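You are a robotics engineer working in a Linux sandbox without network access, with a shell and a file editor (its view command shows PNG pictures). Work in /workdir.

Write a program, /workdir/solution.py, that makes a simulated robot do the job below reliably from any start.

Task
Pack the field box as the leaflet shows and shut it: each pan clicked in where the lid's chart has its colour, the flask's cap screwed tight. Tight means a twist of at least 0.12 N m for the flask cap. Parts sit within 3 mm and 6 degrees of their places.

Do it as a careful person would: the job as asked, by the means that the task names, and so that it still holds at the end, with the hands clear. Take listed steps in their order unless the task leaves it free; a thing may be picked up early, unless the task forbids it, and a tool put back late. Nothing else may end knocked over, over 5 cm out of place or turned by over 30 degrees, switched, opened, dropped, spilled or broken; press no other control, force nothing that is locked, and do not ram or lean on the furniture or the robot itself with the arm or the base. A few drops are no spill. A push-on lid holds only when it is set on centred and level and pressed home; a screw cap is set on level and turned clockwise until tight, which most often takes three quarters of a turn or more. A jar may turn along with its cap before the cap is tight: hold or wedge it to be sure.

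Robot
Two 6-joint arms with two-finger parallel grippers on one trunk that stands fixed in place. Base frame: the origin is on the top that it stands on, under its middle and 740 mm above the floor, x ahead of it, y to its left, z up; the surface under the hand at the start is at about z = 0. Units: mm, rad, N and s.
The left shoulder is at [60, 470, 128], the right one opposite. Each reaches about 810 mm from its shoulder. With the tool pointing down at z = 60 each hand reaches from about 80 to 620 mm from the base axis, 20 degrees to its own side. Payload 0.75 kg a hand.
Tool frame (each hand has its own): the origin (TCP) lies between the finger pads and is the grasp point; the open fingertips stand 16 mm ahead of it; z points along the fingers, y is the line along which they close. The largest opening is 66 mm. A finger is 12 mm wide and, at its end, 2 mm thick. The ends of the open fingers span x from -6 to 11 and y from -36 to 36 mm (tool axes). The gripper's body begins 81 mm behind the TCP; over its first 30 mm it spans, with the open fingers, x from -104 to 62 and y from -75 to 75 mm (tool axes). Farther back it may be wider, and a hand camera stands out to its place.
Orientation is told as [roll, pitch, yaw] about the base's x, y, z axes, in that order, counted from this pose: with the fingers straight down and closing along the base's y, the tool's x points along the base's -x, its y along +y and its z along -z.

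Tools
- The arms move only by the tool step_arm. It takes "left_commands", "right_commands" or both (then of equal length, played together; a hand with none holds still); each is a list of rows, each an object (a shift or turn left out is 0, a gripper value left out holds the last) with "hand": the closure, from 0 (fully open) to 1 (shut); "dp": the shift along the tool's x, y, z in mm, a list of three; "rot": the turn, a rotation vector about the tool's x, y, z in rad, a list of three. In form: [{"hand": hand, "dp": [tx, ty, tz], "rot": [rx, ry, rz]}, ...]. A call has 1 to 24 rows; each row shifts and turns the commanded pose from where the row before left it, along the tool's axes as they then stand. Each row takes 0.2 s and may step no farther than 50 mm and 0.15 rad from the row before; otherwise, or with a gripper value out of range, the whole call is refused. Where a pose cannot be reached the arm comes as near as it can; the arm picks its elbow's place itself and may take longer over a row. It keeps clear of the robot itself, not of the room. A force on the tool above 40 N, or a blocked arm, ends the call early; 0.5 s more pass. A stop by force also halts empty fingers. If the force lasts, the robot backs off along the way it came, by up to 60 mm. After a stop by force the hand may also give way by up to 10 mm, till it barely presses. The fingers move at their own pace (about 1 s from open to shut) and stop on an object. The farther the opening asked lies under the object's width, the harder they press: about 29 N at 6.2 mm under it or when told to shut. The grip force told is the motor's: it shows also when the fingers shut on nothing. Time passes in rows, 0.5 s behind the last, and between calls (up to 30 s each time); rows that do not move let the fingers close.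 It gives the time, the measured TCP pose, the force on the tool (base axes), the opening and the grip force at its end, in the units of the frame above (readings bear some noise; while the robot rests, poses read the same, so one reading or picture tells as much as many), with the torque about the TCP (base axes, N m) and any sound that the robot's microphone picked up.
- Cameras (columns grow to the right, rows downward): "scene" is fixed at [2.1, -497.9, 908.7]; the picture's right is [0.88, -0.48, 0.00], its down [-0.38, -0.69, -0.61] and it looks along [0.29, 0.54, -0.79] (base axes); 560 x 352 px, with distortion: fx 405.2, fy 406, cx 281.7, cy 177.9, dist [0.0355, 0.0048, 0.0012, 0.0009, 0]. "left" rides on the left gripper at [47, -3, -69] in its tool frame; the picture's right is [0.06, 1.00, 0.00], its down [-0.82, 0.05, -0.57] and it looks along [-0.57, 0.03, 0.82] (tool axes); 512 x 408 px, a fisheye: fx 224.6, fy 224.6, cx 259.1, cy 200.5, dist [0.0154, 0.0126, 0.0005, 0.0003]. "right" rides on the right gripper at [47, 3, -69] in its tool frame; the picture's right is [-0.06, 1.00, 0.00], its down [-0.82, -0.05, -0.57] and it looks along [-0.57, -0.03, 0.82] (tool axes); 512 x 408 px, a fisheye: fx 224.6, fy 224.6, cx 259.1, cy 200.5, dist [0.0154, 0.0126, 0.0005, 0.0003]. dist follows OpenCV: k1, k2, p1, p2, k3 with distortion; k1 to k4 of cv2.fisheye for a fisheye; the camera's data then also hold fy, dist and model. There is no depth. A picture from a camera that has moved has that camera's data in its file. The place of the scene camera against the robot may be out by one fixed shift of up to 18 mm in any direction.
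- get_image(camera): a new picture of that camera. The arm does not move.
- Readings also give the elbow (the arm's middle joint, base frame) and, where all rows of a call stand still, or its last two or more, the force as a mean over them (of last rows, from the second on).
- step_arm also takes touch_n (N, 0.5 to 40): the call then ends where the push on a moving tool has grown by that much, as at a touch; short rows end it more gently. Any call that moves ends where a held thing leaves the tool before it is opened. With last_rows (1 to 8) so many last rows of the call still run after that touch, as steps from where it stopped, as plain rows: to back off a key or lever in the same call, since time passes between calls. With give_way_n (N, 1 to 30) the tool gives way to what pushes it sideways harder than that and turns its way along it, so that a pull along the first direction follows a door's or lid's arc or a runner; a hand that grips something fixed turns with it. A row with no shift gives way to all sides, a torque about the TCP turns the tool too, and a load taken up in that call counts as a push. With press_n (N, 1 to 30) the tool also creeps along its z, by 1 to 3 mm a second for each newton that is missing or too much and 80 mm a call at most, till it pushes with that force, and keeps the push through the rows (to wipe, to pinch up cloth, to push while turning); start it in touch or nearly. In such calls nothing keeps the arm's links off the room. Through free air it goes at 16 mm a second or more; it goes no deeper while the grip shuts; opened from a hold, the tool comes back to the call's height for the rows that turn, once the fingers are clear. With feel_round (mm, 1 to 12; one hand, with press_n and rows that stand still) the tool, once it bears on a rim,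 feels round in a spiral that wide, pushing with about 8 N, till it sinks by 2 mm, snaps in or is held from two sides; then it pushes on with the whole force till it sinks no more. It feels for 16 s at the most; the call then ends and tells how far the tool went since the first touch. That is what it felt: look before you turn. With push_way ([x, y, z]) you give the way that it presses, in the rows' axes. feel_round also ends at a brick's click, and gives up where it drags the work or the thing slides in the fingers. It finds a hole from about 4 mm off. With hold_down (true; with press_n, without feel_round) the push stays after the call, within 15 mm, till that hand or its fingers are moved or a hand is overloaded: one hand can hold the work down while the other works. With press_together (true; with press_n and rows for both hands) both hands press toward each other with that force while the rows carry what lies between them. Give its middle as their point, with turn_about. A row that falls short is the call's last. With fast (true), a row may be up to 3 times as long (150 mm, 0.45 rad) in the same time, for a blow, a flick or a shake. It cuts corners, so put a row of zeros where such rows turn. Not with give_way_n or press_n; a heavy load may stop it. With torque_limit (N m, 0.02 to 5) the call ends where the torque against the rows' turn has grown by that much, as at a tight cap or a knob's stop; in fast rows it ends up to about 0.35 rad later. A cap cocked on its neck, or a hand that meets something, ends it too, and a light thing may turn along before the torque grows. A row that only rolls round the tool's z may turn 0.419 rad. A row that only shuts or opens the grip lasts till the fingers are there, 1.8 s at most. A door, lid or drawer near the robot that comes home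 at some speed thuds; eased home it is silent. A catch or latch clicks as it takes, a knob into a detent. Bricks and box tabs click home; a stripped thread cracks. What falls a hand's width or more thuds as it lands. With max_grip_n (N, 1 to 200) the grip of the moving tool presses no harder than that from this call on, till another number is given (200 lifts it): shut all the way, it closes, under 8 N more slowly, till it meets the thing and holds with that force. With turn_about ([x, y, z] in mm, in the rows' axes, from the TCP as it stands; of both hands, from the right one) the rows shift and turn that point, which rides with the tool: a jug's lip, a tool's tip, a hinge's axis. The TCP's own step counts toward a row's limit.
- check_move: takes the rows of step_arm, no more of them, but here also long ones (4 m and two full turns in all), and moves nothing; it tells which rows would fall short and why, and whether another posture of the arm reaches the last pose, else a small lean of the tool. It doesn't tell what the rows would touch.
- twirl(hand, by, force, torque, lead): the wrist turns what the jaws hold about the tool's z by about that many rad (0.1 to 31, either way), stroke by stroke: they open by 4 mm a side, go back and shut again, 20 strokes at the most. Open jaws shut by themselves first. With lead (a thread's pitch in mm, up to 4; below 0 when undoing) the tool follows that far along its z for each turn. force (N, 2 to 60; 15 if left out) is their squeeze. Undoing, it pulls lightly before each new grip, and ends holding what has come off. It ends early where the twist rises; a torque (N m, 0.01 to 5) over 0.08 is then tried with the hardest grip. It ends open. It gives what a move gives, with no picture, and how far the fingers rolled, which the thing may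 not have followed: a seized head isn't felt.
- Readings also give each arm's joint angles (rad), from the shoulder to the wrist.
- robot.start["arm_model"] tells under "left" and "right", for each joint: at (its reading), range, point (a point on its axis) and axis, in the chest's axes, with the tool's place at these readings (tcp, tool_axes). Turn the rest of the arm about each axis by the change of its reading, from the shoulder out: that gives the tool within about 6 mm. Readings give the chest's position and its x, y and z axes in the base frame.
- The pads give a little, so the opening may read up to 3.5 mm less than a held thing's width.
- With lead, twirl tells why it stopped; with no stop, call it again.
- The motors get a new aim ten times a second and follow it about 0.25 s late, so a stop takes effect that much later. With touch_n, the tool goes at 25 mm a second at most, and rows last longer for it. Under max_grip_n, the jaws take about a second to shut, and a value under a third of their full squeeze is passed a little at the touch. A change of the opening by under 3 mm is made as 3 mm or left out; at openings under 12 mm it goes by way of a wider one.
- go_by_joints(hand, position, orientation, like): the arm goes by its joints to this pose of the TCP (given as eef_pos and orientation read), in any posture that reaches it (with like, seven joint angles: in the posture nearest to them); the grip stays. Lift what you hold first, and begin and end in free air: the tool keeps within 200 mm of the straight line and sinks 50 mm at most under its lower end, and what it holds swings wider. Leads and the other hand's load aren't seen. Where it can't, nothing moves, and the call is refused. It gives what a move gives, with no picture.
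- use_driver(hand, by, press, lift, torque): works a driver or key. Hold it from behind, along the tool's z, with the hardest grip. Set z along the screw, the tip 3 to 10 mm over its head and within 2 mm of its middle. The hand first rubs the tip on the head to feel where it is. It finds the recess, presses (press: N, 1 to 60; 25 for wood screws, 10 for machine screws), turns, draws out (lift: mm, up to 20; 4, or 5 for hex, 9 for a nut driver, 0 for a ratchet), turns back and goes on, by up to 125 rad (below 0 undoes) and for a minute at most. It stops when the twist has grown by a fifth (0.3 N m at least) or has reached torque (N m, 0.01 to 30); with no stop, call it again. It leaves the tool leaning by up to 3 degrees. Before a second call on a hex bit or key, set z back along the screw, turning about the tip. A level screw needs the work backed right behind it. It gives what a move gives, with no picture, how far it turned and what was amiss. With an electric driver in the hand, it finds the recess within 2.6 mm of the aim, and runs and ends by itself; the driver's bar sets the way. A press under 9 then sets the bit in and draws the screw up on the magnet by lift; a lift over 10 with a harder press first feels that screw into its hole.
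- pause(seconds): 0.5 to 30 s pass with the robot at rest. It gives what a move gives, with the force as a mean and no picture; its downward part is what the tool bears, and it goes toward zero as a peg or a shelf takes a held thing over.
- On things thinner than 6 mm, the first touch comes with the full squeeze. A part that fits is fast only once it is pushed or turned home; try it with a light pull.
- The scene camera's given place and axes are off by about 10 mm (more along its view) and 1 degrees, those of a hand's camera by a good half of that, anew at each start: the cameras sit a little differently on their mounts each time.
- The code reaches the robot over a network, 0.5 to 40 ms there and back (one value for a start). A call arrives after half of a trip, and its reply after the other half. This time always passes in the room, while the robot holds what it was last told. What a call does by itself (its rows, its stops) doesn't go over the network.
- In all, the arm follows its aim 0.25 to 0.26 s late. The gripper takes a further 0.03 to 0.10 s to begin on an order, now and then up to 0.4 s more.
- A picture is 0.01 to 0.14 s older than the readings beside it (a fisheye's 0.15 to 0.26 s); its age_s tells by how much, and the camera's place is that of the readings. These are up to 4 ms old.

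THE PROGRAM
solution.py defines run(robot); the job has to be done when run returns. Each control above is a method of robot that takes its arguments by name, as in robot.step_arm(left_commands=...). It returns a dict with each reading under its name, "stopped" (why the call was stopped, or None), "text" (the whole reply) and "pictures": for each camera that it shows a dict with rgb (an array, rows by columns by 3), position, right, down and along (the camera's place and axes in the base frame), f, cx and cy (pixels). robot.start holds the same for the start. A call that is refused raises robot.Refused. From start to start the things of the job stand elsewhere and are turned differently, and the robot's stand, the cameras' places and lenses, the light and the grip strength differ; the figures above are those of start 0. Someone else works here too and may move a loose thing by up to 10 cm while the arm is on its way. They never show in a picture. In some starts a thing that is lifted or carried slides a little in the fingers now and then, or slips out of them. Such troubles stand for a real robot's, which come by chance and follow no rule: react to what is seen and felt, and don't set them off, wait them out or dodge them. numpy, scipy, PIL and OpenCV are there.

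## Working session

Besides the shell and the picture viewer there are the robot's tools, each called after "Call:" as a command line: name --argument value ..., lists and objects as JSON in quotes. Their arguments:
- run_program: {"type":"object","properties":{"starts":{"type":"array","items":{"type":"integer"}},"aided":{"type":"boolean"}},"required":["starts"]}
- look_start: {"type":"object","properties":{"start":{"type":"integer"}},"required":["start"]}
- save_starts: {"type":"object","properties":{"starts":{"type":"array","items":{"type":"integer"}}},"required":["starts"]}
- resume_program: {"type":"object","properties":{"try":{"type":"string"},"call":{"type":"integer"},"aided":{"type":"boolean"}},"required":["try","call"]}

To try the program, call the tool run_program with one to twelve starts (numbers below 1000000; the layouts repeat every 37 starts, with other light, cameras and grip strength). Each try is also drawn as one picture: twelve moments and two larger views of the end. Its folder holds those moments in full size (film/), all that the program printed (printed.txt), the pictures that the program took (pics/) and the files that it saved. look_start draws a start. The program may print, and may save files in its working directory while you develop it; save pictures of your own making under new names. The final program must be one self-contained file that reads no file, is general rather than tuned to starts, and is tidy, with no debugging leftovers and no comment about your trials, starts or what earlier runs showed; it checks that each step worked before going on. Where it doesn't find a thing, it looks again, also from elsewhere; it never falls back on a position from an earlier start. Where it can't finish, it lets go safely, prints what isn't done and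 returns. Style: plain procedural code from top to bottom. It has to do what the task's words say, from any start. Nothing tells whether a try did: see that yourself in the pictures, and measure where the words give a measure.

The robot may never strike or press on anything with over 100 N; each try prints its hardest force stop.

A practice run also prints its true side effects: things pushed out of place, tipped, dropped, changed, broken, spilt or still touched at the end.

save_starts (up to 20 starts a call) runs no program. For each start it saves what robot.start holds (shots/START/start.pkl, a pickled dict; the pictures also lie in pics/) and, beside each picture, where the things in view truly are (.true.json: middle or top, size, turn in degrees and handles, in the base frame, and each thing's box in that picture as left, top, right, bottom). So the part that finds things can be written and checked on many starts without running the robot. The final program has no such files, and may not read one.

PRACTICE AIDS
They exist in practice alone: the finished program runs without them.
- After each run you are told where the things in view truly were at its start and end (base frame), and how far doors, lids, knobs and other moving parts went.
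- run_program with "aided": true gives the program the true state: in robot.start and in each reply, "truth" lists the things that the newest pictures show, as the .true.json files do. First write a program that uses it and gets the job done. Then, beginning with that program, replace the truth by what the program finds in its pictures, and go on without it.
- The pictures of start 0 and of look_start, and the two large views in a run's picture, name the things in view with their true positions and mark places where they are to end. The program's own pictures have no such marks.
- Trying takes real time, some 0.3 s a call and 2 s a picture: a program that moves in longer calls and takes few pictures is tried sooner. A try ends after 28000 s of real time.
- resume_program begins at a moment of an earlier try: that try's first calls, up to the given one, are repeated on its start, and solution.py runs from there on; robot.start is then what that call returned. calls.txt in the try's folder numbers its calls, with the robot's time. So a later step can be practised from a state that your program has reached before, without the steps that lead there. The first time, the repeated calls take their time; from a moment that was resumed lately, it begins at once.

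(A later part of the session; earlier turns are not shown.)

```bash
cd /workdir && cat src/c_plan.py src/d_motion.py
```

```text
# ---------------------------------------------------------------- planning

OPEN_WIDTH, PAD_MIDDLE, REACH, RELAY_COST = 66.0, 3.5, 599.0, 7.0
EXITS = np.vstack([[0, 0, 35], ring(0, 0, 30, 30, 8)[:, :3], ring(0, 0, 20, 55, 8)[:, :3]])


def shell(x0, x1, y0, y1, z0, z1, spacing=14):
    points = grid(x0, x1, y0, y1, z0, z1, spacing)
    return points[(np.isclose(points, [x0, y0, z0]) | np.isclose(points, [x1, y1, z1])).any(1)]


HAND_BODY = np.vstack([shell(-20, 20, -76, 76, -113, -88), shell(38, 62, -16, 16, -108, -80),
                       shell(-116, -58, -21, 21, -155, -108), shell(-58, 25, -30, 30, -150, -113, 20),
                       shell(-35, 35, -35, 35, -240, -150, 24)])


@functools.lru_cache(maxsize=64)
def hand_points(opening):
    """Points on the fingers and the gripper's body, in the frame of the fingertips."""
    points = [HAND_BODY]
    for h in (0, 3, 7, 12, 18, 25, 33, 42, 52, 63, 75):
        k = min(h, 63)
        rim = grid(-1 - 0.4 * k, 9.5 + 0.35 * k, opening / 2 + 0.09 * k, opening / 2 + 2 + 0.43 * k, -h, -h, 5 + h / 4)
        points += [rim, rim * [1, -1, 1]]
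    return np.vstack(points)


def obstacles(skip=()):
    """All that an arm has to keep clear of, but for the things named."""
    here, box = np.eye(4), box_pose()
    solids = [solid("table", here, -500, 900, -900, 900, -50, 0), solid("pole", here, -60, 60, -60, 60, 0, 900)]
    for base in (flat(*shoulder_of(hand)[:2], k * PI / 4) for hand in HANDS for k in range(4)):
        solids += [solid("base", base, -102, 102, -42, 42, 0, 20), solid("base", base, -74, 74, -31, 31, 0, 190)]
    x, y = TRAY_HALF
    for T in W["trays"]:
        solids += [solid("tray", T, *block, 0, 12) for block in (
            (-x, x, -y, 7 - y), (-x, x, y - 7, y), (-x, 7 - x, -y, y), (x - 7, x, -y, y))]
    if W["trays"]:
        far = np.vstack([apply(T, grid(-x, x, -y, y, spacing=999)) for T in W["trays"]]).max(0)
        solids += [solid("leaflet", pose(rot_y(0.45), (far[0] + 8, 0, 0)), 0, 300, -260, 330, -50, 320),
                   solid("wall", here, -500, 900, far[1] + 90, 900, 0, 900)]
    if W["lid"] is not None:
        solids += [(name, T, half + 3) for name, T, half in lid_solids()]
        solids += [solid("floor", box, -133, 133, -73, 73, 0, 7)]
        solids += [solid("box", box, *block) for block in (
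            (-133, 133, -73, -70, 0, 13), (-133, 133, 70, 78, 0, 15), (-133, -130, -73, 73, 0, 13),
            (130, 133, -73, 73, 0, 13), (25, 31, 11.5, 17.5, 0, 31), (-123.5, -117.5, 11.5, 17.5, 0, 31),
            (25, 28, -61, -44, 0, 17), (-119, -116, -61, -44, 0, 17),
            (-20.5, -14.5, -61.5, -43.5, 0, 16), (-76.5, -70.5, -61.5, -43.5, 0, 16))]
    for name in [*W["loose"], *W["boxed"]]:
        solids += part_solids(name, place_of(name))
    return [s for s in solids if s[0] not in skip]


def distances(cloud, solids):
    """How near each point is to a solid, up to 40 mm."""
    least = np.full(len(cloud), 40.0)
    low, high = cloud.min(0), cloud.max(0)
    for _, T, half in solids:
        extent = abs(T[:3, :3]) @ half + 40
        if (T[:3, 3] + extent > low).all() and (T[:3, 3] - extent < high).all():
            outside = abs((cloud - T[:3, 3]) @ T[:3, :3]) - half
            least = np.minimum(least, norm(np.maximum(outside, 0), axis=1) + np.minimum(outside.max(1), 0))
    return least


def clearances(hand, angles, points, solids):
    """For each set of joint angles, how near the points on the hand and the forearm come to a solid."""
    rooms = []
    for q in angles:
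        elbow, wrist, T = arm_points(shoulder_of(hand), q)
        cloud = np.vstack([apply(T, points), np.linspace(elbow, wrist, 12) - [0, 0, 28]])
        low = cloud[:, 2] < T[2, 3] + 45
        rooms.append(min(distances(half, solids).min() for half in (cloud[low], cloud[~low])))
    return np.array(rooms)


def stretch(hand, T):
    return norm(apply(T, [0, 0, -WRIST_TO_TCP - TCP_TO_TIP]) - shoulder_of(hand))


def within_reach(hand, T):
    q = joints_for(hand, T) - offsets(hand)
    return stretch(hand, T) < REACH and (q > JOINT_LOW).all() and (q < JOINT_HIGH).all()


def part_points(name):
    x, y, z = np.array(PARTS[name]["size"]) / [2, 2, 1]
    return shell(-x, x, -y, y, 0, z, 11)


def rise_of(name):
    """How far the hand goes straight up from a part's place before it may go sideways."""
    part = PARTS[name]
    return max(part["entry"] + 8, part["size"][2] - part["hold"] + 5)


def way_in(hand, name, T, G, opening, solids):
    """How awkward it is to come down to a part at T with the grip G, and the roomy pose to come from."""
    poses = [raised(T @ G, share * rise_of(name)) for share in (0.05, 0.5, 1)]
    if not all(within_reach(hand, P) for P in poses):
        return np.inf, None
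    points = hand_points(opening)
    room = clearances(hand, [joints_for(hand, P) for P in poses], points, solids).min()
    if room < 0.5:
        return np.inf, None
    cost = max(0, 6 - room) ** 2 / 8 + (max(0, stretch(hand, poses[0]) - 560) / 22) ** 2
    points, best = np.vstack([points, apply(inv(G), part_points(name))]), (np.inf, None)
    for shift in EXITS:
        way = [shifted(poses[-1], share * shift) for share in (0.3, 0.65, 1)]
        if within_reach(hand, way[-1]):
            rooms = clearances(hand, [joints_for(hand, P) for P in way], points, solids)
            lack = max(0, *([min(room, 6), 10, 18] - rooms))
            if rooms.min() > 0:
                best = min(best, (cost + lack ** 2 / 30 + norm(shift[:2]) / 200, way[-1]), key=first)
            if lack == 0:
                break
    return best


def grips_of(name):
    """The ways to hold a part: (cost, pose of the fingertips in the part's frame, width)."""
    part = PARTS[name]
    for axis, place, across, cost in part["grips"]:
        for yaw in np.arange(0, 2 * PI, PI / 6 if name == "cap" else PI) + (1 - axis) * PI / 2:
            for lean in np.radians([0, 10, -10, 20, -20, 30, -30]):
                G = pose(rot_z(yaw) @ DOWN @ rot_y(lean), (place, 0, part["hold"] + 4 * abs(np.sin(lean))))
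                yield cost + (lean / 0.25) ** 2, G @ pose(t=(-PAD_MIDDLE, 0, 0)), across


def seats_of(name):
    """The poses in the box's frame in which a part is rightly packed."""
    turns = PARTS[name]["turns"]
    return [W["seats"][name] @ flat(0, 0, 2 * PI * k / turns) for k in range(turns)]


def near_loose(name):
    return obstacles((name, "table"))


def near_seat(name):
    return obstacles((name, "table", "floor") + (("flask",) if name == "cap" else ()))


def wrist_cost(hand, a, b):
    return 0.15 * abs(joints_for(hand, a)[5] - joints_for(hand, b)[5])


def best_seat(hand, name, G, across, start, solids):
    """The cost and the seat of the best way to pack a part that is held with the grip G."""
    return min(((way_in(hand, name, box_pose() @ seat, G, across + 5, solids)[0]
                 + wrist_cost(hand, start, box_pose() @ seat @ G), seat) for seat in seats_of(name)), key=first)


def free_spots(name):
    """Poses in which a part can be laid down in the open, those between the arms first."""
    solids, points = obstacles((name, "table")), part_points(name)
    spots = sorted(grid(90, 450, -390, 390, spacing=30),
                   key=lambda p: max(norm(p[:2] - SHOULDER[hand][:2]) for hand in HANDS))
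    for spot in spots:
        for yaw in np.arange(0, 2 * PI / min(2, PARTS[name]["turns"]), PI / 4):
            T = flat(*spot[:2], yaw, support(spot))
            if distances(apply(T, points), solids).min() > 14:
                yield T


def plan_move(name):
    """The hand, grip and width to take a part with, and whether it has to be laid down on the way.

    Returns them with the spot to lay it on, or with None if it can go straight to its seat.
    """
    T, loose, boxed = place_of(name), near_loose(name), near_seat(name)
    takes, puts, direct = [], [], (np.inf,)
    for hand in HANDS:
        for index, (cost, G, across) in enumerate(grips_of(name)):
            if cost < direct[0]:
                take = cost + W["failed"].get((name, hand, index), 0) + way_in(hand, name, T, G, across + 9, loose)[0]
                put = best_seat(hand, name, G, across, T @ G, boxed)[0]
                takes.append((take, hand, index, G, across))
                puts.append((cost + put, hand, index, G, across))
                direct = min(direct, (take + put, hand, index, G, across, None), key=first)
    takes, puts = (sorted((way for way in ways if way[0] < np.inf), key=first)[:6] for ways in (takes, puts))
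    best = direct
    if takes and puts:
        least = takes[0][0] + puts[0][0] + RELAY_COST
        for spot in itertools.islice(free_spots(name), 160):
            if best[0] < least + 1.5:
                break
            lay, lift = (min(((way[0] + way_in(way[1], name, spot, way[3], way[4] + 9, loose)[0], *way[1:])
                              for way in ways), key=first) for ways in (takes, puts))
            best = min(best, (lay[0] + lift[0] + RELAY_COST, *lay[1:], spot), key=first)
    note("plan", name, best[0], direct[0], best[1:3], to_vector(best[3]) if best[0] < np.inf else None, best[-1] if best[-1] is None or best[0] == np.inf else best[-1][:3, 3])  #dev
    if best[0] == np.inf:
        raise Trouble("no arm can take the %s to its place" % name)
    return best[1:]


def between(hand, a, b, stride):
    """Joint angles evenly spaced from a to b, with the hand's places about `stride` apart."""
    way = max(norm(pose_at(hand, a)[:3, 3] - pose_at(hand, b)[:3, 3]), abs(b - a)[[0, 3, 4, 5]].max() * 320,
              abs(b - a)[[1, 2]].max() * 150)
    return list(np.linspace(a, b, int(way / stride) + 2)[1:])


def at_height(hand, q, height):
    """The joint angles with the fingertips raised to a height, drawn in if that is out of reach."""
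    T = pose_at(hand, q)
    T = raised(T, max(0, height - T[2, 3]))
    inward = unit((shoulder_of(hand) - T[:3, 3]) * [1, 1, 0])
    while stretch(hand, T) > REACH - 4:
        T = shifted(T, 3 * inward)
    raised_angles = joints_for(hand, T)
    raised_angles[5] = q[5] + wrap(raised_angles[5] - q[5])
    return raised_angles


def find_path(hand, start, goal, points, solids):
    """Joint angles that lead from start to goal clear of the solids, as low as they can."""
    def room_on(stops):
        path = [q for a, b in zip(stops, stops[1:]) for q in between(hand, a, b, 20)]
        places = np.array([pose_at(hand, q)[:3, 3] for q in path])
        wanted = np.minimum(20, np.min([room + 0.08 * norm(places - pose_at(hand, q)[:3, 3], axis=1) - 1.5
                                        for q, room in zip((start, goal), ends)], 0))
        return (clearances(hand, path, points, solids) - wanted).min()

    ends = np.minimum(20, clearances(hand, [start, goal], points, solids))
    routes = [[start, goal]]
    for height in (55, 80, 120, 165, 200, 240):
        a, b = at_height(hand, start, height), at_height(hand, goal, height)
        routes += [[start, a, b, goal], [start, a, np.r_[b[:5], a[5]], b, goal], [start, a, np.r_[a[:5], b[5]], b, goal]]
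    generator = np.random.default_rng(0)
    for _ in range(60):
        a, b = (at_height(hand, q, generator.uniform(100, 260)) for q in (start, goal))
        a, b = (np.clip(q + generator.normal(size=6) * [0.1, 0.1, 0.1, 0, 0.1, 0.4], JOINT_LOW, JOINT_HIGH) for q in (a, b))
        routes.append([start, a, b, goal])
    best = (-np.inf, None)
    for stops in routes:
        best = max(best, (room_on(stops), stops), key=first)
        if best[0] >= 0:
            break
    note("path", [r is best[1] for r in routes].index(True), best[0], ends)  #dev
    if best[0] < -12:
        raise Trouble("no free way for the %s arm" % hand)
    return [q for a, b in zip(best[1], best[1][1:]) if abs(a - b).max() > 1e-3 for q in between(hand, a, b, 40) + [b]]


# ------------------------------------------------------------------ moving

# How far each soft joint trails its command, and how far it yields to a torque of 1 N m.
PLAY = np.array([3.5, 8, 6.5, 3, 3, 1.5]) * 1e-3
YIELD = 0.55 / np.array([43, 265, 227, 10, 37, 10])


def opening_of(hand):
    return W["reply"][hand + "_width"]


def force_on(hand):
    return np.array(W["reply"].get(hand + "_mean force") or W["reply"][hand + "_wrist_force"])


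def step(hand, rows, **options):
    """Plays rows on one hand, notes the sounds, and returns why the call stopped early, if it did."""
    W["reply"] = W["robot"].step_arm(**{hand + "_commands": rows}, **options)
    heard = [line for line in W["reply"]["text"].splitlines() if line.startswith("heard")]
    W["sounds"] += heard
    if heard or W["reply"]["stopped"]: note("step", heard, W["reply"]["stopped"])  #dev
    return W["reply"]["stopped"]


def aimed_joints(hand):
    return backward(SHOULDER[hand], W[hand]["aim"]) + offsets(hand)


def command(hand, angles, stride=45, rest=1, **options):
    """Aims the joints at a list of angles in turn. Returns why the arm stopped early, if it did."""
    rows, aim = [], W[hand]["aim"]
    for q in angles:
        here, aim = aim, forward(SHOULDER[hand], q - offsets(hand))
        move = to_vector(TIP @ inv(here) @ aim @ inv(TIP))
        count = int(max(norm(move[:3]) / stride, norm(move[3:]) / 0.145)) + 1
        rows += [{"dp": (turned(move[3:] * i / count).T @ move[:3] / count).tolist(),
                  "rot": (move[3:] / count).tolist()} for i in range(count)]
    rows += [{"dp": [0, 0, 0]}] * rest
    for k in range(0, len(rows), 24):
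        stopped = step(hand, rows[k:k + 24], **options)
        if stopped:
            W[hand]["aim"] = forward(SHOULDER[hand], read_joints(hand, W["reply"]) + W[hand]["sag"])
            return stopped
    W[hand]["aim"] = aim
    return None


def move_through(hand, angles, learn=0.5, **options):
    """Takes the joints through a list of angles, with the lead that their sag and friction need.

    In free air the sag is learnt anew from where the joints come to rest.
    """
    sag, start = W[hand]["sag"], joints(hand)
    ways = np.clip(wrap(np.diff([start, *angles], axis=0)) / 0.001, -1, 1)
    for k in range(1, len(ways)):
        ways[k] = np.where(ways[k] == 0, ways[k - 1], ways[k])
    stopped = command(hand, np.array(angles) + sag + ways * PLAY, **options)
    if learn and not stopped:
        lag = wrap(aimed_joints(hand) - joints(hand))
        went = wrap(joints(hand) - start)
        way = ways[-1] if len(angles) > 1 else np.sign(went)
        W[hand]["sag"] = np.where(abs(went) > 0.002, sag + learn * (lag - way * PLAY - sag),
                                  np.clip(sag, lag - PLAY - 0.002, lag + PLAY + 0.002))
    return stopped


def move_to(hand, goal, **options):
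    """Takes the fingertips straight to a pose nearby."""
    here = tips(hand)
    shift, turn = goal[:3, 3] - here[:3, 3], turn_of(goal[:3, :3] @ here[:3, :3].T)
    shares = np.linspace(0, 1, int(max(norm(shift) / 25, norm(turn) / 0.14)) + 2)[1:]
    return move_through(hand, [joints_for(hand, pose(turned(s * turn) @ here[:3, :3], here[:3, 3] + s * shift))
                               for s in shares], **options)


def miss_of(T, goal, point):
    return np.r_[apply(T, point) - apply(goal, point), turn_of(T[:3, :3] @ goal[:3, :3].T)]


def slopes_at(hand, point):
    """How a point of the hand shifts, and the hand turns, with each joint."""
    q = joints(hand)
    return np.stack([miss_of(pose_at(hand, q + d), tips(hand), point) / 1e-5 for d in np.eye(6) * 1e-5], 1)


def nudge(hand, goal, point=(0, 0, 0), **options):
    """A small step that brings a point of the hand to its place at the goal pose.

    It is made with the joints that have least play, as long as the hand hardly tilts by that.
    """
    scales = np.array([0.2, 0.2, 0.8, 0.015, 0.015, 0.008])
    miss, slopes = miss_of(tips(hand), goal, point) / scales, slopes_at(hand, point) / scales[:, None]
    for used in ([3, 4, 5], [0, 3, 4, 5], [1, 3, 4, 5], [0, 1, 3, 4, 5]):
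        change = np.zeros(6)
        change[used] = np.linalg.lstsq(slopes[:, used], -miss, rcond=None)[0]
        if abs(miss + slopes @ change).max() < 0.8 and abs(change).max() < 0.03:
            return move_through(hand, [joints(hand) + change], **options)
    return move_to(hand, goal, **options)


def settle(hand, goal, tolerance, point=(0, 0, 0), tries=6):
    """Nudges the hand until the point is within a sideways tolerance of its goal."""
    for attempt in range(tries + 1):
        miss = miss_of(tips(hand), goal, point)
        note("  settle", miss * [1, 1, 1, 57.3, 57.3, 57.3], W[hand]["sag"] * 1e3)  #dev
        if norm(miss[:2]) < tolerance and abs(miss[2]) < max(1, tolerance) and norm(miss[3:]) < 0.012 + 0.01 * tolerance:
            return True
        if attempt == tries or nudge(hand, goal, point):
            return False


def bear(hand, force, point=(0, 0, 0), torque=(0, 0, 0), **options):
    """Moves the aim so that a point of the hand, which rests on something, pushes on it that much more."""
    torques = slopes_at(hand, point).T @ np.r_[np.array(force) / 1000, torque]
    return command(hand, [aimed_joints(hand) + YIELD * torques], **{"stride": 4, "rest": 2, **options})


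def lower(hand, goal, point=(0, 0, 0), limit=5.0):
    """Goes down to a pose until the hand is there or rests on something. Returns how far above it ends."""
    sag, idle = W[hand]["sag"], force_on(hand)[2]
    for _ in range(12):
        height = miss_of(tips(hand), goal, point)[2]
        if height < 0.3 or force_on(hand)[2] - idle > limit:
            break
        stopped = nudge(hand, raised(goal, max(-0.7, height - 5)), point, rest=2)
        note("  lower", miss_of(tips(hand), goal, point) * DEG, force_on(hand))  #dev
        if stopped:
            break
    W[hand]["sag"] = sag
    return miss_of(tips(hand), goal, point)[2]


def relax(hand):
    """Takes the push off the hand where it stands."""
    command(hand, [joints(hand) + W[hand]["sag"]])


def carried_points(hand):
    points, held = hand_points(opening_of(hand)), W[hand]["held"]
    if held:
        points = np.vstack([points, apply(held[1], part_points(held[0]))])
    return points


def travel(hand, goal, skip=()):
    """Takes the fingertips to a pose through free air."""
    path = find_path(hand, joints(hand), joints_for(hand, goal), carried_points(hand), obstacles(skip))
    stopped = move_through(hand, path or [joints(hand)], learn=0.9)
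    if stopped:
        raise Trouble("the %s arm was stopped on its way: %s" % (hand, stopped))


def set_fingers(hand, opening, **options):
    step(hand, [{"hand": float(np.clip(1 - opening / OPEN_WIDTH, 0, 1))}], **options)
```

```bash
cd /workdir && cat src/e_survey.py src/f_handle.py; cat exp2.py; cat exp6.py; cat exp8.py
```

```text
# ------------------------------------------------------------ looking round

SIDE = {"left": 1, "right": -1}
HIGH = 210.0


def down_at(x, y, z, yaw=0.0):
    return pose(rot_z(yaw) @ DOWN, (x, y, z))


def park(hand):
    """Takes a hand out of the other's way."""
    if SIDE[hand] * tips(hand)[1, 3] < 350 or tips(hand)[2, 3] < 150:
        travel(hand, down_at(260, SIDE[hand] * 420, HIGH))


def call_on(hand):
    park(HANDS[1 - HANDS.index(hand)])


def look_from(hand, x, y, z=HIGH, yaw=None):
    """A picture from above a point, or from as near to there as the arm reaches."""
    call_on(hand)
    toward = np.array([x, y]) - SHOULDER[hand][:2]
    x, y = SHOULDER[hand][:2] + unit(toward) * np.clip(norm(toward), 230, np.sqrt(585 ** 2 - (z + 88) ** 2))
    travel(hand, down_at(x, y, z, np.arctan2(toward[1], toward[0]) if yaw is None else yaw))
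    return look(hand)


def spot_parts(view, names, seen):
    """Adds the parts that a picture shows better than those before it to `seen`."""
    plan = map_of(view, camera_in(view)[:3, 3], 220, 16)
    for name in names:
        if seen.get(name, (0,))[0] < 0.9:
            seen[name] = max(seen.get(name, (0.6, None)), find_part(view, plan, name), key=first)


def read_chart(views):
    """The pan for each socket as the lid's chart has it, or None while a patch has not been seen."""
    scores = np.zeros((len(CHART), len(PANS)))
    for view, lid in views:
        camera = camera_in(view)
        for k, middle in enumerate(CHART):
            patch = grid(-9, 9, -12, 12, spacing=3) + middle
            paper = grid(21, 23, -12, 12, spacing=3) * [np.copysign(1, -middle[0]), 1, 1] + middle
            colours = [sample(balanced(view), project(view["lens"], apply(inv(camera) @ lid, points)))
                       [in_sight(view, camera, apply(lid, points))] for points in (patch, paper)]
            if len(colours[0]) > 30 and len(colours[1]) > 8:
                rgb = np.median(colours[0], 0) / np.median(colours[1], 0)
                scores[k] = np.maximum(scores[k], [likeness(rgb, 1, PARTS[name]["colour"]) for name in PANS])
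    sockets, pans = linear_sum_assignment(-scores)
    note("chart", scores[sockets, pans], pans)  #dev
    return [PANS[k] for k in pans] if scores[sockets, pans].min() > 0.3 else None


def locate_box(hand):
    """Searches for the box from above, all round the table's middle. Returns the picture that shows it."""
    places = [(250, 30), (180, 90), (320, 100), (200, -40)]
    for x, y in ([W["state"][18:20]] if W["lid"] else []) + places:
        view = look_from(hand, x, y)
        before = W["state"], W["spread"], W["lid"]
        W["lid"] = None
        reset_box(search_box(view, (x, y), 290, np.radians(np.arange(0, 360, 2.5))))
        W["lid"] = before[2] or LID_OPEN
        if fit_box(view) is not None:
            return view
        W["state"], W["spread"], W["lid"] = before
    raise Trouble("the box was not found")


def view_box(hand, u, v, z, yaw=None):
    """Looks at the box from above a point of it. Returns the picture and the lid's pose in it."""
    view = look_from(hand, *apply(box_pose(), [u, v, 0])[:2], z, yaw)
    seen = find_box(view)
    if seen is None:
        view = locate_box(hand)
        seen = inv(box_pose()) @ tips_in(view)
    return view, seen


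def survey():
    """Finds the box, the trays and the parts, and reads the chart."""
    robot, views = W["robot"], {}
    for hand in HANDS:
        views[hand] = [look_from(hand, x, SIDE[hand] * 310, yaw=0) for x in (200, 360)]
        find_mount(hand, [view_of(hand, robot.start["pictures"][hand], robot.start)] + views[hand])
    locate_box("left")
    pictures, order = [], None
    for count, (u, v, turn) in enumerate([(-70, -40, 0.9), (70, -40, -0.9), (0, -70, 0), (-50, -70, -1.4), (50, -70, 1.4),
                                          (0, -20, 1.4), (0, -20, -1.4)]):
        toward = apply(box_pose(), [u, v, 0]) - SHOULDER["left"]
        pictures.append(view_box("left", u, v, 185, np.arctan2(toward[1], toward[0]) + turn))
        order = read_chart([(view, tips_in(view) @ inv(seen) @ inv(box_pose()) @ lid_pose(W["lid"]))
                            for view, seen in pictures])
        if order and count:
            break
    else:
        raise Trouble("the lid's chart could not be read")
    W["seats"].update(zip(order, PAN_SOCKETS))
    for u, v in ((70, -30), (-70, -30)):
        view_box("right", u, v, 185)
    W["trays"] = [T for score, T in (max(map(search_tray, views[hand]), key=first) for hand in HANDS) if score > 0.1]
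    seen = {}
    for view in views["left"] + views["right"]:
        spot_parts(view, PARTS, seen)
    W["loose"] = {name: T for name, (_, T) in seen.items() if T is not None}
    note("survey", W["state"], {k: (round(float(q), 2), None if T is None else T[:3, 3]) for k, (q, T) in seen.items()})  #dev
    return order


def begin(robot):
    W.clear()
    W.update(robot=robot, reply=robot.start, state=np.zeros(21), spread=np.diag(np.r_[ARM_SPREAD, ARM_SPREAD, 1, 1, 1] ** 2),
             lid=None, boxed={}, loose={}, trays=[], failed={}, sounds=[],
             seats={name: part["seat"] for name, part in PARTS.items()})
    for hand in HANDS:
        W[hand] = {"aim": read_pose(hand, robot.start), "sag": np.zeros(6), "held": None}


# ------------------------------------------------------- taking and putting

def same_way_round(name, T, like):
    """Of the poses in which a part looks the same, the one turned most like another."""
    turns = PARTS[name]["turns"]
    return min((T @ flat(0, 0, 2 * PI * k / turns) for k in range(turns)), key=lambda X: abs(wrap(yaw_of(X) - yaw_of(like))))


def grasp(hand, name, G, across):
    """Takes a part and lifts it clear. Returns False if it has to be planned for anew."""
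    T = place_of(name)
    call_on(hand)
    set_fingers(hand, across + 12, max_grip_n=PARTS[name]["squeeze"])
    gate = way_in(hand, name, T, G, across + 9, near_loose(name))[1]
    travel(hand, gate)
    view = look(hand)
    quality, found = find_part(view, map_of(view, T[:3, 3], 35 + PARTS[name]["size"][0] / 2, T[2, 3] + PARTS[name]["level"]), name)
    note("seen", name, quality, None if found is None else found[:3, 3] - T[:3, 3], truth(name))  #dev
    if quality < 0.6:
        W["loose"].pop(name, None)
        return False
    found = same_way_round(name, found, T)
    W["loose"][name] = T = flat(*found[:2, 3], yaw_of(found), found[2, 3])
    cost, gate = way_in(hand, name, T, G, across + 9, near_loose(name))
    if cost == np.inf or norm(gate[:3, 3] - tips(hand)[:3, 3]) > 45:
        return False
    above = raised(T @ G, rise_of(name))
    settle(hand, above, 1.5)
    settle(hand, T @ G, 1.5, tries=2)
    set_fingers(hand, 0)
    note("closed", opening_of(hand), W["reply"][hand + "_gripper_force"])  #dev
    H = inv(G)
    H[2, 3] = (inv(tips(hand)) @ T)[2, 3]
    W[hand]["held"] = (name, H)
    del W["loose"][name]
    move_to(hand, above, rest=0, learn=0)
    move_to(hand, gate)
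    return True


def sight(hand):
    """Looks at the held part and the box. Returns the box's pose as this arm sees it."""
    name, H = W[hand]["held"]
    view = look(hand)
    T, share = fit_part(view, name, tips_in(view) @ H, [3, 0.8, 1.5, 0.02, 0.03, 0.03], (4, 2, 1), True)
    W[hand]["held"] = (name, inv(tips_in(view)) @ T)
    seen = find_box(view)
    note("sight", share, to_vector(inv(H) @ W[hand]["held"][1]) * DEG, view.get("fit"))  #dev
    return tips_in(view) @ inv(seen)


def aim_at(hand, seat):
    """From a new picture, the pose that puts the held part on a seat, and the part's foot in the hand."""
    box = sight(hand)
    name, H = W[hand]["held"]
    note("hover", to_vector(inv(box @ seat) @ tips(hand) @ H) * DEG, (inv(H))[:3, 3], truth(name))  #dev
    return box @ seat @ inv(H), H[:3, 3]


def bring(hand, name, across):
    """Carries the held part to just over its seat. Returns the seat and the way out."""
    G = inv(W[hand]["held"][1])
    seat = best_seat(hand, name, G, across, tips(hand), near_seat(name))[1]
    travel(hand, way_in(hand, name, box_pose() @ seat, G, across + 5, near_seat(name))[1])
    box = sight(hand)
    G = inv(W[hand]["held"][1])
    gate = way_in(hand, name, box @ seat, G, across + 5, near_seat(name))[1]
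    move_to(hand, raised(box @ seat @ G, rise_of(name)))
    settle(hand, raised(box @ seat @ G, PARTS[name]["entry"] + 4), 1.2, inv(G)[:3, 3], 3)
    return seat, gate


def snapped(since):
    return any("snap" in sound or "click" in sound for sound in W["sounds"][since:])


def press_home(hand, point, most):
    """Pushes down harder and harder, until something snaps in or gives way. Returns whether it snapped."""
    since, start = len(W["sounds"]), tips(hand)
    for _ in range(10):
        lack = most - force_on(hand)[2]
        if lack < 1 or miss_of(tips(hand), start, point)[2] < -3.5:
            break
        stopped = bear(hand, [0, 0, -np.clip(lack, 4, 10)], point)
        note("  press", miss_of(tips(hand), start, point)[:3], force_on(hand))  #dev
        if stopped or snapped(since):
            break
    relax(hand)
    return snapped(since)


def let_go(hand, across):
    name, H = W[hand]["held"]
    set_fingers(hand, across + 5)
    W[hand]["held"] = None
    return tips(hand) @ H


def put_in(hand, name, across):
    """Sets the held part into its seat, lets go and backs off."""
    seat, gate = bring(hand, name, across)
    entry, since = PARTS[name]["entry"], len(W["sounds"])
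    for attempt in range(5):
        goal, point = aim_at(hand, seat)
        settle(hand, raised(goal, entry + 2), 0.7, point)
        height = lower(hand, goal, point)
        if name not in PANS:
            relax(hand)
            if height < entry - 1.5:
                break
        elif snapped(since) or press_home(hand, point, 27):
            break
        else:
            goal, point = aim_at(hand, seat)
            miss = miss_of(tips(hand), goal, point)
            if norm(miss[:2]) < 1.6 and miss[2] < entry - 0.5:
                break
        move_to(hand, raised(goal, entry + 4), learn=0)
    else:
        raise Trouble("the %s does not go into its place" % name)
    goal = tips(hand)
    if name not in PANS: sight(hand); note("down", truth(name))  #dev
    W["boxed"][name] = inv(box_pose()) @ let_go(hand, across)
    move_to(hand, raised(goal, rise_of(name)), learn=0)
    if name in PANS and not snapped(since):
        set_fingers(hand, 0)
        top = raised(goal, PARTS[name]["size"][2] - PARTS[name]["hold"])
        lower(hand, raised(top, -3))
        press_home(hand, (4, 0, 0), 37)
        move_to(hand, raised(goal, rise_of(name)), learn=0)
        set_fingers(hand, across + 5)
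    move_to(hand, gate)
    view = look(hand)
    del W["boxed"][name]
    box = tips_in(view) @ inv(find_box(view))
    W["boxed"][name] = seat
    T, share = fit_part(view, name, box @ seat, [2, 2, 1, 0.02, 0.02, 0.1], (4, 2, 1))
    if name not in PANS:
        S = inv(box) @ T
        W["boxed"][name] = flat(*S[:2, 3], yaw_of(S), seat[2, 3])
    note("after", name, snapped(since), share, to_vector(inv(box @ seat) @ T) * DEG, truth(name))  #dev

def run(robot):
    begin(robot); survey()
    for name in ['tangerine pan', 'opera pan', 'black pan', 'flask', 'sponge', 'tube', 'brush', 'eraser', 'insert']:
        note('=====', name)
        try:
            for i in range(3):
                h, index, G, across, spot = plan_move(name)
                if grasp(h, name, G, across): break
            put_in(h, name, across)
        except Exception as e:
            import traceback; note(traceback.format_exc()[-600:]); 
            if any(W[h]['held'] for h in HANDS): return

def tq(hand): return np.array(W['reply'][hand+'_torque'])
def tr(): return [ (t['name'],t['centre'],t['yaw'],t.get('foot_top_z')) for t in W['truth'] if t['name'] in('flask cap','field box','water flask')]
def run(robot):
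    restore(robot); h='right'
    point=W[h]['held'][1][:3,3]
    end=tips(h); c=apply(end,point); total=130
    def at(deg,dz): return raised(pose(t=c)@pose(rot_z(np.radians(deg)))@pose(t=-c)@end,dz)
    for stroke in range(4):
        set_fingers(h,44)
        dz=tips(h)[2,3]-end[2,3]
        move_through(h,[joints_for(h,at(d,dz)) for d in range(10,131,10)])
        settle(h,at(130,dz),0.8,point,3)
        look(h); note(tr())
        set_fingers(h,0); note('closed',opening_of(h),force_on(h),tq(h))
        z0=tips(h)[2,3]-end[2,3]
        for k in range(1,14):
            g=at(130-10*k,z0-3*10*k/360)
            st=move_to(h,g,learn=0,rest=2); total+=10
            note('turn',total,miss_of(tips(h),g,point)*DEG,tips(h)[2,3],force_on(h),tq(h),st)
            if abs(tq(h)[2])>0.1:
                look(h); note(tr())
                W['m']=W.get('m',0)+1
                if W['m']>=3 or abs(tq(h)[2])>0.5: 
                    relax(h); set_fingers(h,44); move_to(h,raised(tips(h),20)); look(h); return

def lidtruth(): return [{k:v for k,v in t.items()} for t in W['truth'] if 'box' in t['name']]
def run(robot):
    restore(robot); W['right']['held']=None
    h='left'
    def at(deg,gap=2,u=-20,r=130):
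        p=apply(lid_pose(np.radians(deg)),[u,-r,27+gap])
        return down_at(*p,W['state'][20]+0)@pose(t=(-4,0,0))
    for d in (70,55,40,30,20,12,8,5,3):
        st=move_to(h,at(d),rest=2,learn=0.5); note(d,force_on(h),miss_of(tips(h),at(d),(0,0,0))[:3],st)
        if d in(40,20,8): look(h); note(lidtruth())
    note(lower(h,at(0,0),(4,0,0)))
    note(press_home(h,(4,0,0),38),tips(h)[:3,3])
    note(lower(h,at(0,-3),(4,0,0)),tips(h)[:3,3])
    move_to(h,at(0,25)); set_fingers(h,66); move_to(h,at(0,120,r=100)); look(h); note(lidtruth())
    park(h)
```

```bash
cd /workdir; cat dev.py res.py exp5.py; cat shots/0/pics/*scene.true.json | head -c 5000; ls runs shots/0 shots/0/pics
```

```text
import sys,pickle,glob,time,types
for f in sorted(glob.glob('src/[a-h]_*.py')): exec(compile(open(f).read(),f,'exec'))
from sheet import sheet,plot
np.set_printoptions(precision=2,suppress=True,linewidth=200)
ld=lambda f:pickle.load(open(f,'rb'))
def lv(f):
    d=ld(f); v=view_of(d['hand'],d['pic'],d['r']); v['truth']=d.get('truth'); v['r']=d['r']; return v
def fresh(n):
    st=ld(f'shots/{n%37}/start.pkl'); W.clear()
    W.update(robot=types.SimpleNamespace(start=st),reply=st,state=np.zeros(21),spread=np.diag(np.r_[ARM_SPREAD,ARM_SPREAD,1,1,1]**2),left={"held":None},right={"held":None},lid=None,boxed={},loose={},trays=[])
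    return st
def draw(v,sets,k=2,gam=0.7):
    im=(255*(cv2.resize(v['rgb'],None,fx=k,fy=k,interpolation=cv2.INTER_CUBIC).clip(0,255)/255)**gam).astype(np.uint8)
    for i,P in enumerate(sets):
        for q in P: cv2.circle(im,tuple(int(a) for a in (q+.5)*k),globals().get("R",1),[(255,0,0),(0,255,0),(0,90,255),(255,255,0)][i%4],-1)
    return im
def note(*a): print(*a)
def lw(run,n):
    import glob as g
    dr=g.glob('runs/%03d_*'%run)[0]; d=ld(f'{dr}/V_{n}.pkl'); W.clear(); W.update(d['W']); W['reply']=d['r']
    v=view_of(d['hand'],d['pic'],d['r']); v['truth']=d.get('truth'); return v
def px(v,T,marks): return project(v['lens'],apply(inv(camera_in(v))@T,marks[:,:3]))
def save(ims,out='tmp/o.png'):
    from PIL import Image
    Image.fromarray(np.hstack(ims) if isinstance(ims,list) else ims).save(out)
# usage: python3 res.py RUN VIEW  -> writes state.py (W as saved with that view) and prints the call number
import sys,glob,pickle,base64,zlib
run,n=int(sys.argv[1]),int(sys.argv[2])
dr=glob.glob('runs/%03d_*'%run)[0]; d=pickle.load(open(f'{dr}/V_{n}.pkl','rb'))
w={k:v for k,v in d['W'].items() if k!='truth'}
open('state.py','w').write("\nimport base64, zlib\ndef restore(robot):\n    W.update(pickle.loads(zlib.decompress(base64.b64decode(%r))))\n    W.update(robot=robot, reply=robot.start)\n"%base64.b64encode(zlib.compress(pickle.dumps(w))))
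calls=[l.split() for l in open(dr+'/calls.txt')]
t=d['r']['time']
c=[l for l in calls if l[-1]=='step_arm' or l[-1] in('go_by_joints','pause','twirl')]
c=[l for l in c if abs(float(l[1])-t)<0.051]
print(dr, 'call', c[-1][0] if c else None, 'time', t)

def tq(hand): return np.array(W['reply'][hand+'_torque'])
def cap_range(hand, centre):
    solids=obstacles(("cap","flask","table","floor")); ok=[]
    yaws=np.radians(np.arange(-180,360,5))
    G=pose(DOWN,(0,0,PARTS['cap']['hold']))@pose(t=(-PAD_MIDDLE,0,0))
    for y in yaws:
        P=flat(*centre[:2],y,centre[2])@G
        ok.append(within_reach(hand,P) and clearances(hand,[joints_for(hand,P)],hand_points(43),solids)[0]>1)
    note('range',''.join('#' if o else '.' for o in ok))
    runs=[list(g) for k,g in itertools.groupby(zip(yaws,ok),key=lambda a:a[1]) if k]
    r=max(runs,key=len); return r[0][0],r[-1][0],G
def run(robot):
    begin(robot); survey()
    for name in ['flask']:
        note('=====', name)
        for i in range(3):
            h, index, G, across, spot = plan_move(name)
            if grasp(h, name, G, across): break
        put_in(h, name, across)
    name='cap'; note('=====', name)
    W['seats']['cap']=raised(W['boxed']['flask'],19)
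    for i in range(3):
        h, index, G, across, spot = plan_move(name)
        if grasp(h, name, G, across): break
    centre=(box_pose()@W['seats']['cap'])[:3,3]
    a,b,G0=cap_range(h,centre); note(a,b)
    H=W[h]['held'][1]
    # turn the seat so that the hand starts at b
    seat=inv(box_pose())@flat(*centre[:2],b,centre[2])@G0@H
    seat=flat(*W['seats']['cap'][:2,3],yaw_of(seat),W['seats']['cap'][2,3])
    travel(h, way_in(h, name, box_pose() @ seat, inv(H), across + 5, near_seat(name))[1])
    goal,point=aim_at(h,seat)
    move_to(h,raised(goal,16)); settle(h,raised(goal,12),1.0,point)
    goal,point=aim_at(h,seat)
    settle(h,raised(goal,10),0.6,point)
    height=lower(h,goal,point)
    goal,point=aim_at(h,seat)
    note('height',height,force_on(h),tq(h), W['reply']['text'])
    start=tips(h); c=apply(start,point)
    for k in range(1,int((b-a)/np.radians(10))+1):
        Rz=pose(t=c)@pose(rot_z(-np.radians(10*k)))@pose(t=-c)
        st=move_to(h,raised(Rz@start,-1),learn=0,rest=2)
        note('turn',k*10,miss_of(tips(h),Rz@start,point)*DEG,force_on(h),tq(h),st)
        if k%3==0: look(h); note(truth('flask cap'),[ (t['name'],t['centre'],t['yaw'],t.get('foot_top_z')) for t in W['truth'] if t['name'] in('flask','field box','water flask')])
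    look(h)
    note(W['truth'])
{"time_s": 0.0, "things": [{"name": "field box", "centre": [323.0, 67.0, 16.0], "size": [266.0, 146.0, 31.0], "yaw": -96.0, "tilt": 0, "foot_top_z": [0.0, 31.0], "box": [243, 153, 328, 244]}, {"name": "white gouache tube", "centre": [434.0, 277.0, 12.0], "size": [22.0, 72.0, 16.0], "yaw": -87.0, "tilt": 5, "foot_top_z": [3.0, 21.0], "box": [272, 127, 294, 140]}, {"name": "water flask", "centre": [409.0, -144.0, 18.0], "size": [42.0, 42.0, 27.0], "yaw": -88.0, "tilt": 0, "foot_top_z": [4.0, 31.0], "box": [341, 230, 364, 252]}, {"name": "pocket sponge", "centre": [413.0, -294.0, 15.0], "size": [36.0, 28.0, 22.0], "yaw": -83.0, "tilt": 0, "foot_top_z": [4.0, 26.0], "box": [381, 280, 401, 301]}, {"name": "pink eraser", "centre": [434.0, 332.0, 12.0], "size": [40.0, 18.0, 16.0], "yaw": 0.0, "tilt": 0, "foot_top_z": [4.0, 20.0], "box": [269, 117, 282, 126]}, {"name": "pocket brush", "centre": [241.0, -224.0, 18.0], "size": [135.0, 11.0, 11.0], "yaw": -88.0, "tilt": 5, "foot_top_z": [12.0, 23.0], "box": [295, 272, 329, 323]}, {"name": "mixing insert", "centre": [316.0, -222.0, 10.0], "size": [162.0, 52.0, 11.0], "yaw": -88.0, "tilt": 0, "foot_top_z": [4.0, 15.0], "box": [312, 252, 368, 319]}, {"name": "lemon pan", "centre": [173.0, 386.0, 7.0], "size": [22.0, 32.0, 13.0], "yaw": 26.0, "tilt": 0, "foot_top_z": [0.0, 13.0], "box": [186, 134, 199, 145]}, {"name": "tangerine pan", "centre": [350.0, 332.0, 11.0], "size": [22.0, 32.0, 13.0], "yaw": -86.0, "tilt": 0, "foot_top_z": [4.0, 17.0], "box": [245, 125, 258, 136]}, {"name": "vermilion pan", "centre": [284.0, 310.0, 11.0], "size": [22.0, 32.0, 13.0], "yaw": -10.0, "tilt": 0, "foot_top_z": [4.0, 17.0], "box": [230, 136, 240, 148]}, {"name": "opera pan", "centre": [434.0, 388.0, 11.0], "size": [22.0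, 32.0, 13.0], "yaw": -96.0, "tilt": 0, "foot_top_z": [4.0, 17.0], "box": [262, 107, 273, 116]}, {"name": "mauve pan", "centre": [350.0, 444.0, 11.0], "size": [22.0, 32.0, 13.0], "yaw": -84.0, "tilt": 0, "foot_top_z": [4.0, 17.0], "box": [231, 104, 243, 114]}, {"name": "azure pan", "centre": [350.0, 276.0, 11.0], "size": [22.0, 32.0, 13.0], "yaw": -89.0, "tilt": 0, "foot_top_z": [4.0, 17.0], "box": [253, 137, 266, 147]}, {"name": "lagoon pan", "centre": [266.0, 444.0, 11.0], "size": [22.0, 32.0, 13.0], "yaw": -94.0, "tilt": 0, "foot_top_z": [4.0, 17.0], "box": [208, 113, 219, 121]}, {"name": "leaf green pan", "centre": [350.0, 388.0, 11.0], "size": [22.0, 32.0, 13.0], "yaw": -82.0, "tilt": 0, "foot_top_z": [4.0, 17.0], "box": [238, 114, 250, 125]}, {"name": "earth brown pan", "centre": [434.0, 444.0, 11.0], "size": [22.0, 32.0, 13.0], "yaw": -87.0, "tilt": 0, "foot_top_z": [4.0, 17.0], "box": [254, 96, 266, 106]}]}runs:
002_start1
004_start25
005_start28
006_start34
007_start0
007_start24
007_start6
008_start17
009_start17
010_start0
010_start1
010_start15
010_start25
010_start4
010_start9
011_start34
012_start34
013_start34
014_start34
015_start34
016_start2
016_start34
017_start34
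018_start34
019_start34
020_start34
021_start34
022_start34
023_start34
024_start34
025_start34
026_start34
027_start34
028_start34

shots/0:
pics
start.pkl

shots/0/pics:
000_left.json
000_left.png
000_left.true.json
000_right.json
000_right.png
000_right.true.json
000_scene.json
000_scene.png
000_scene.true.json
```

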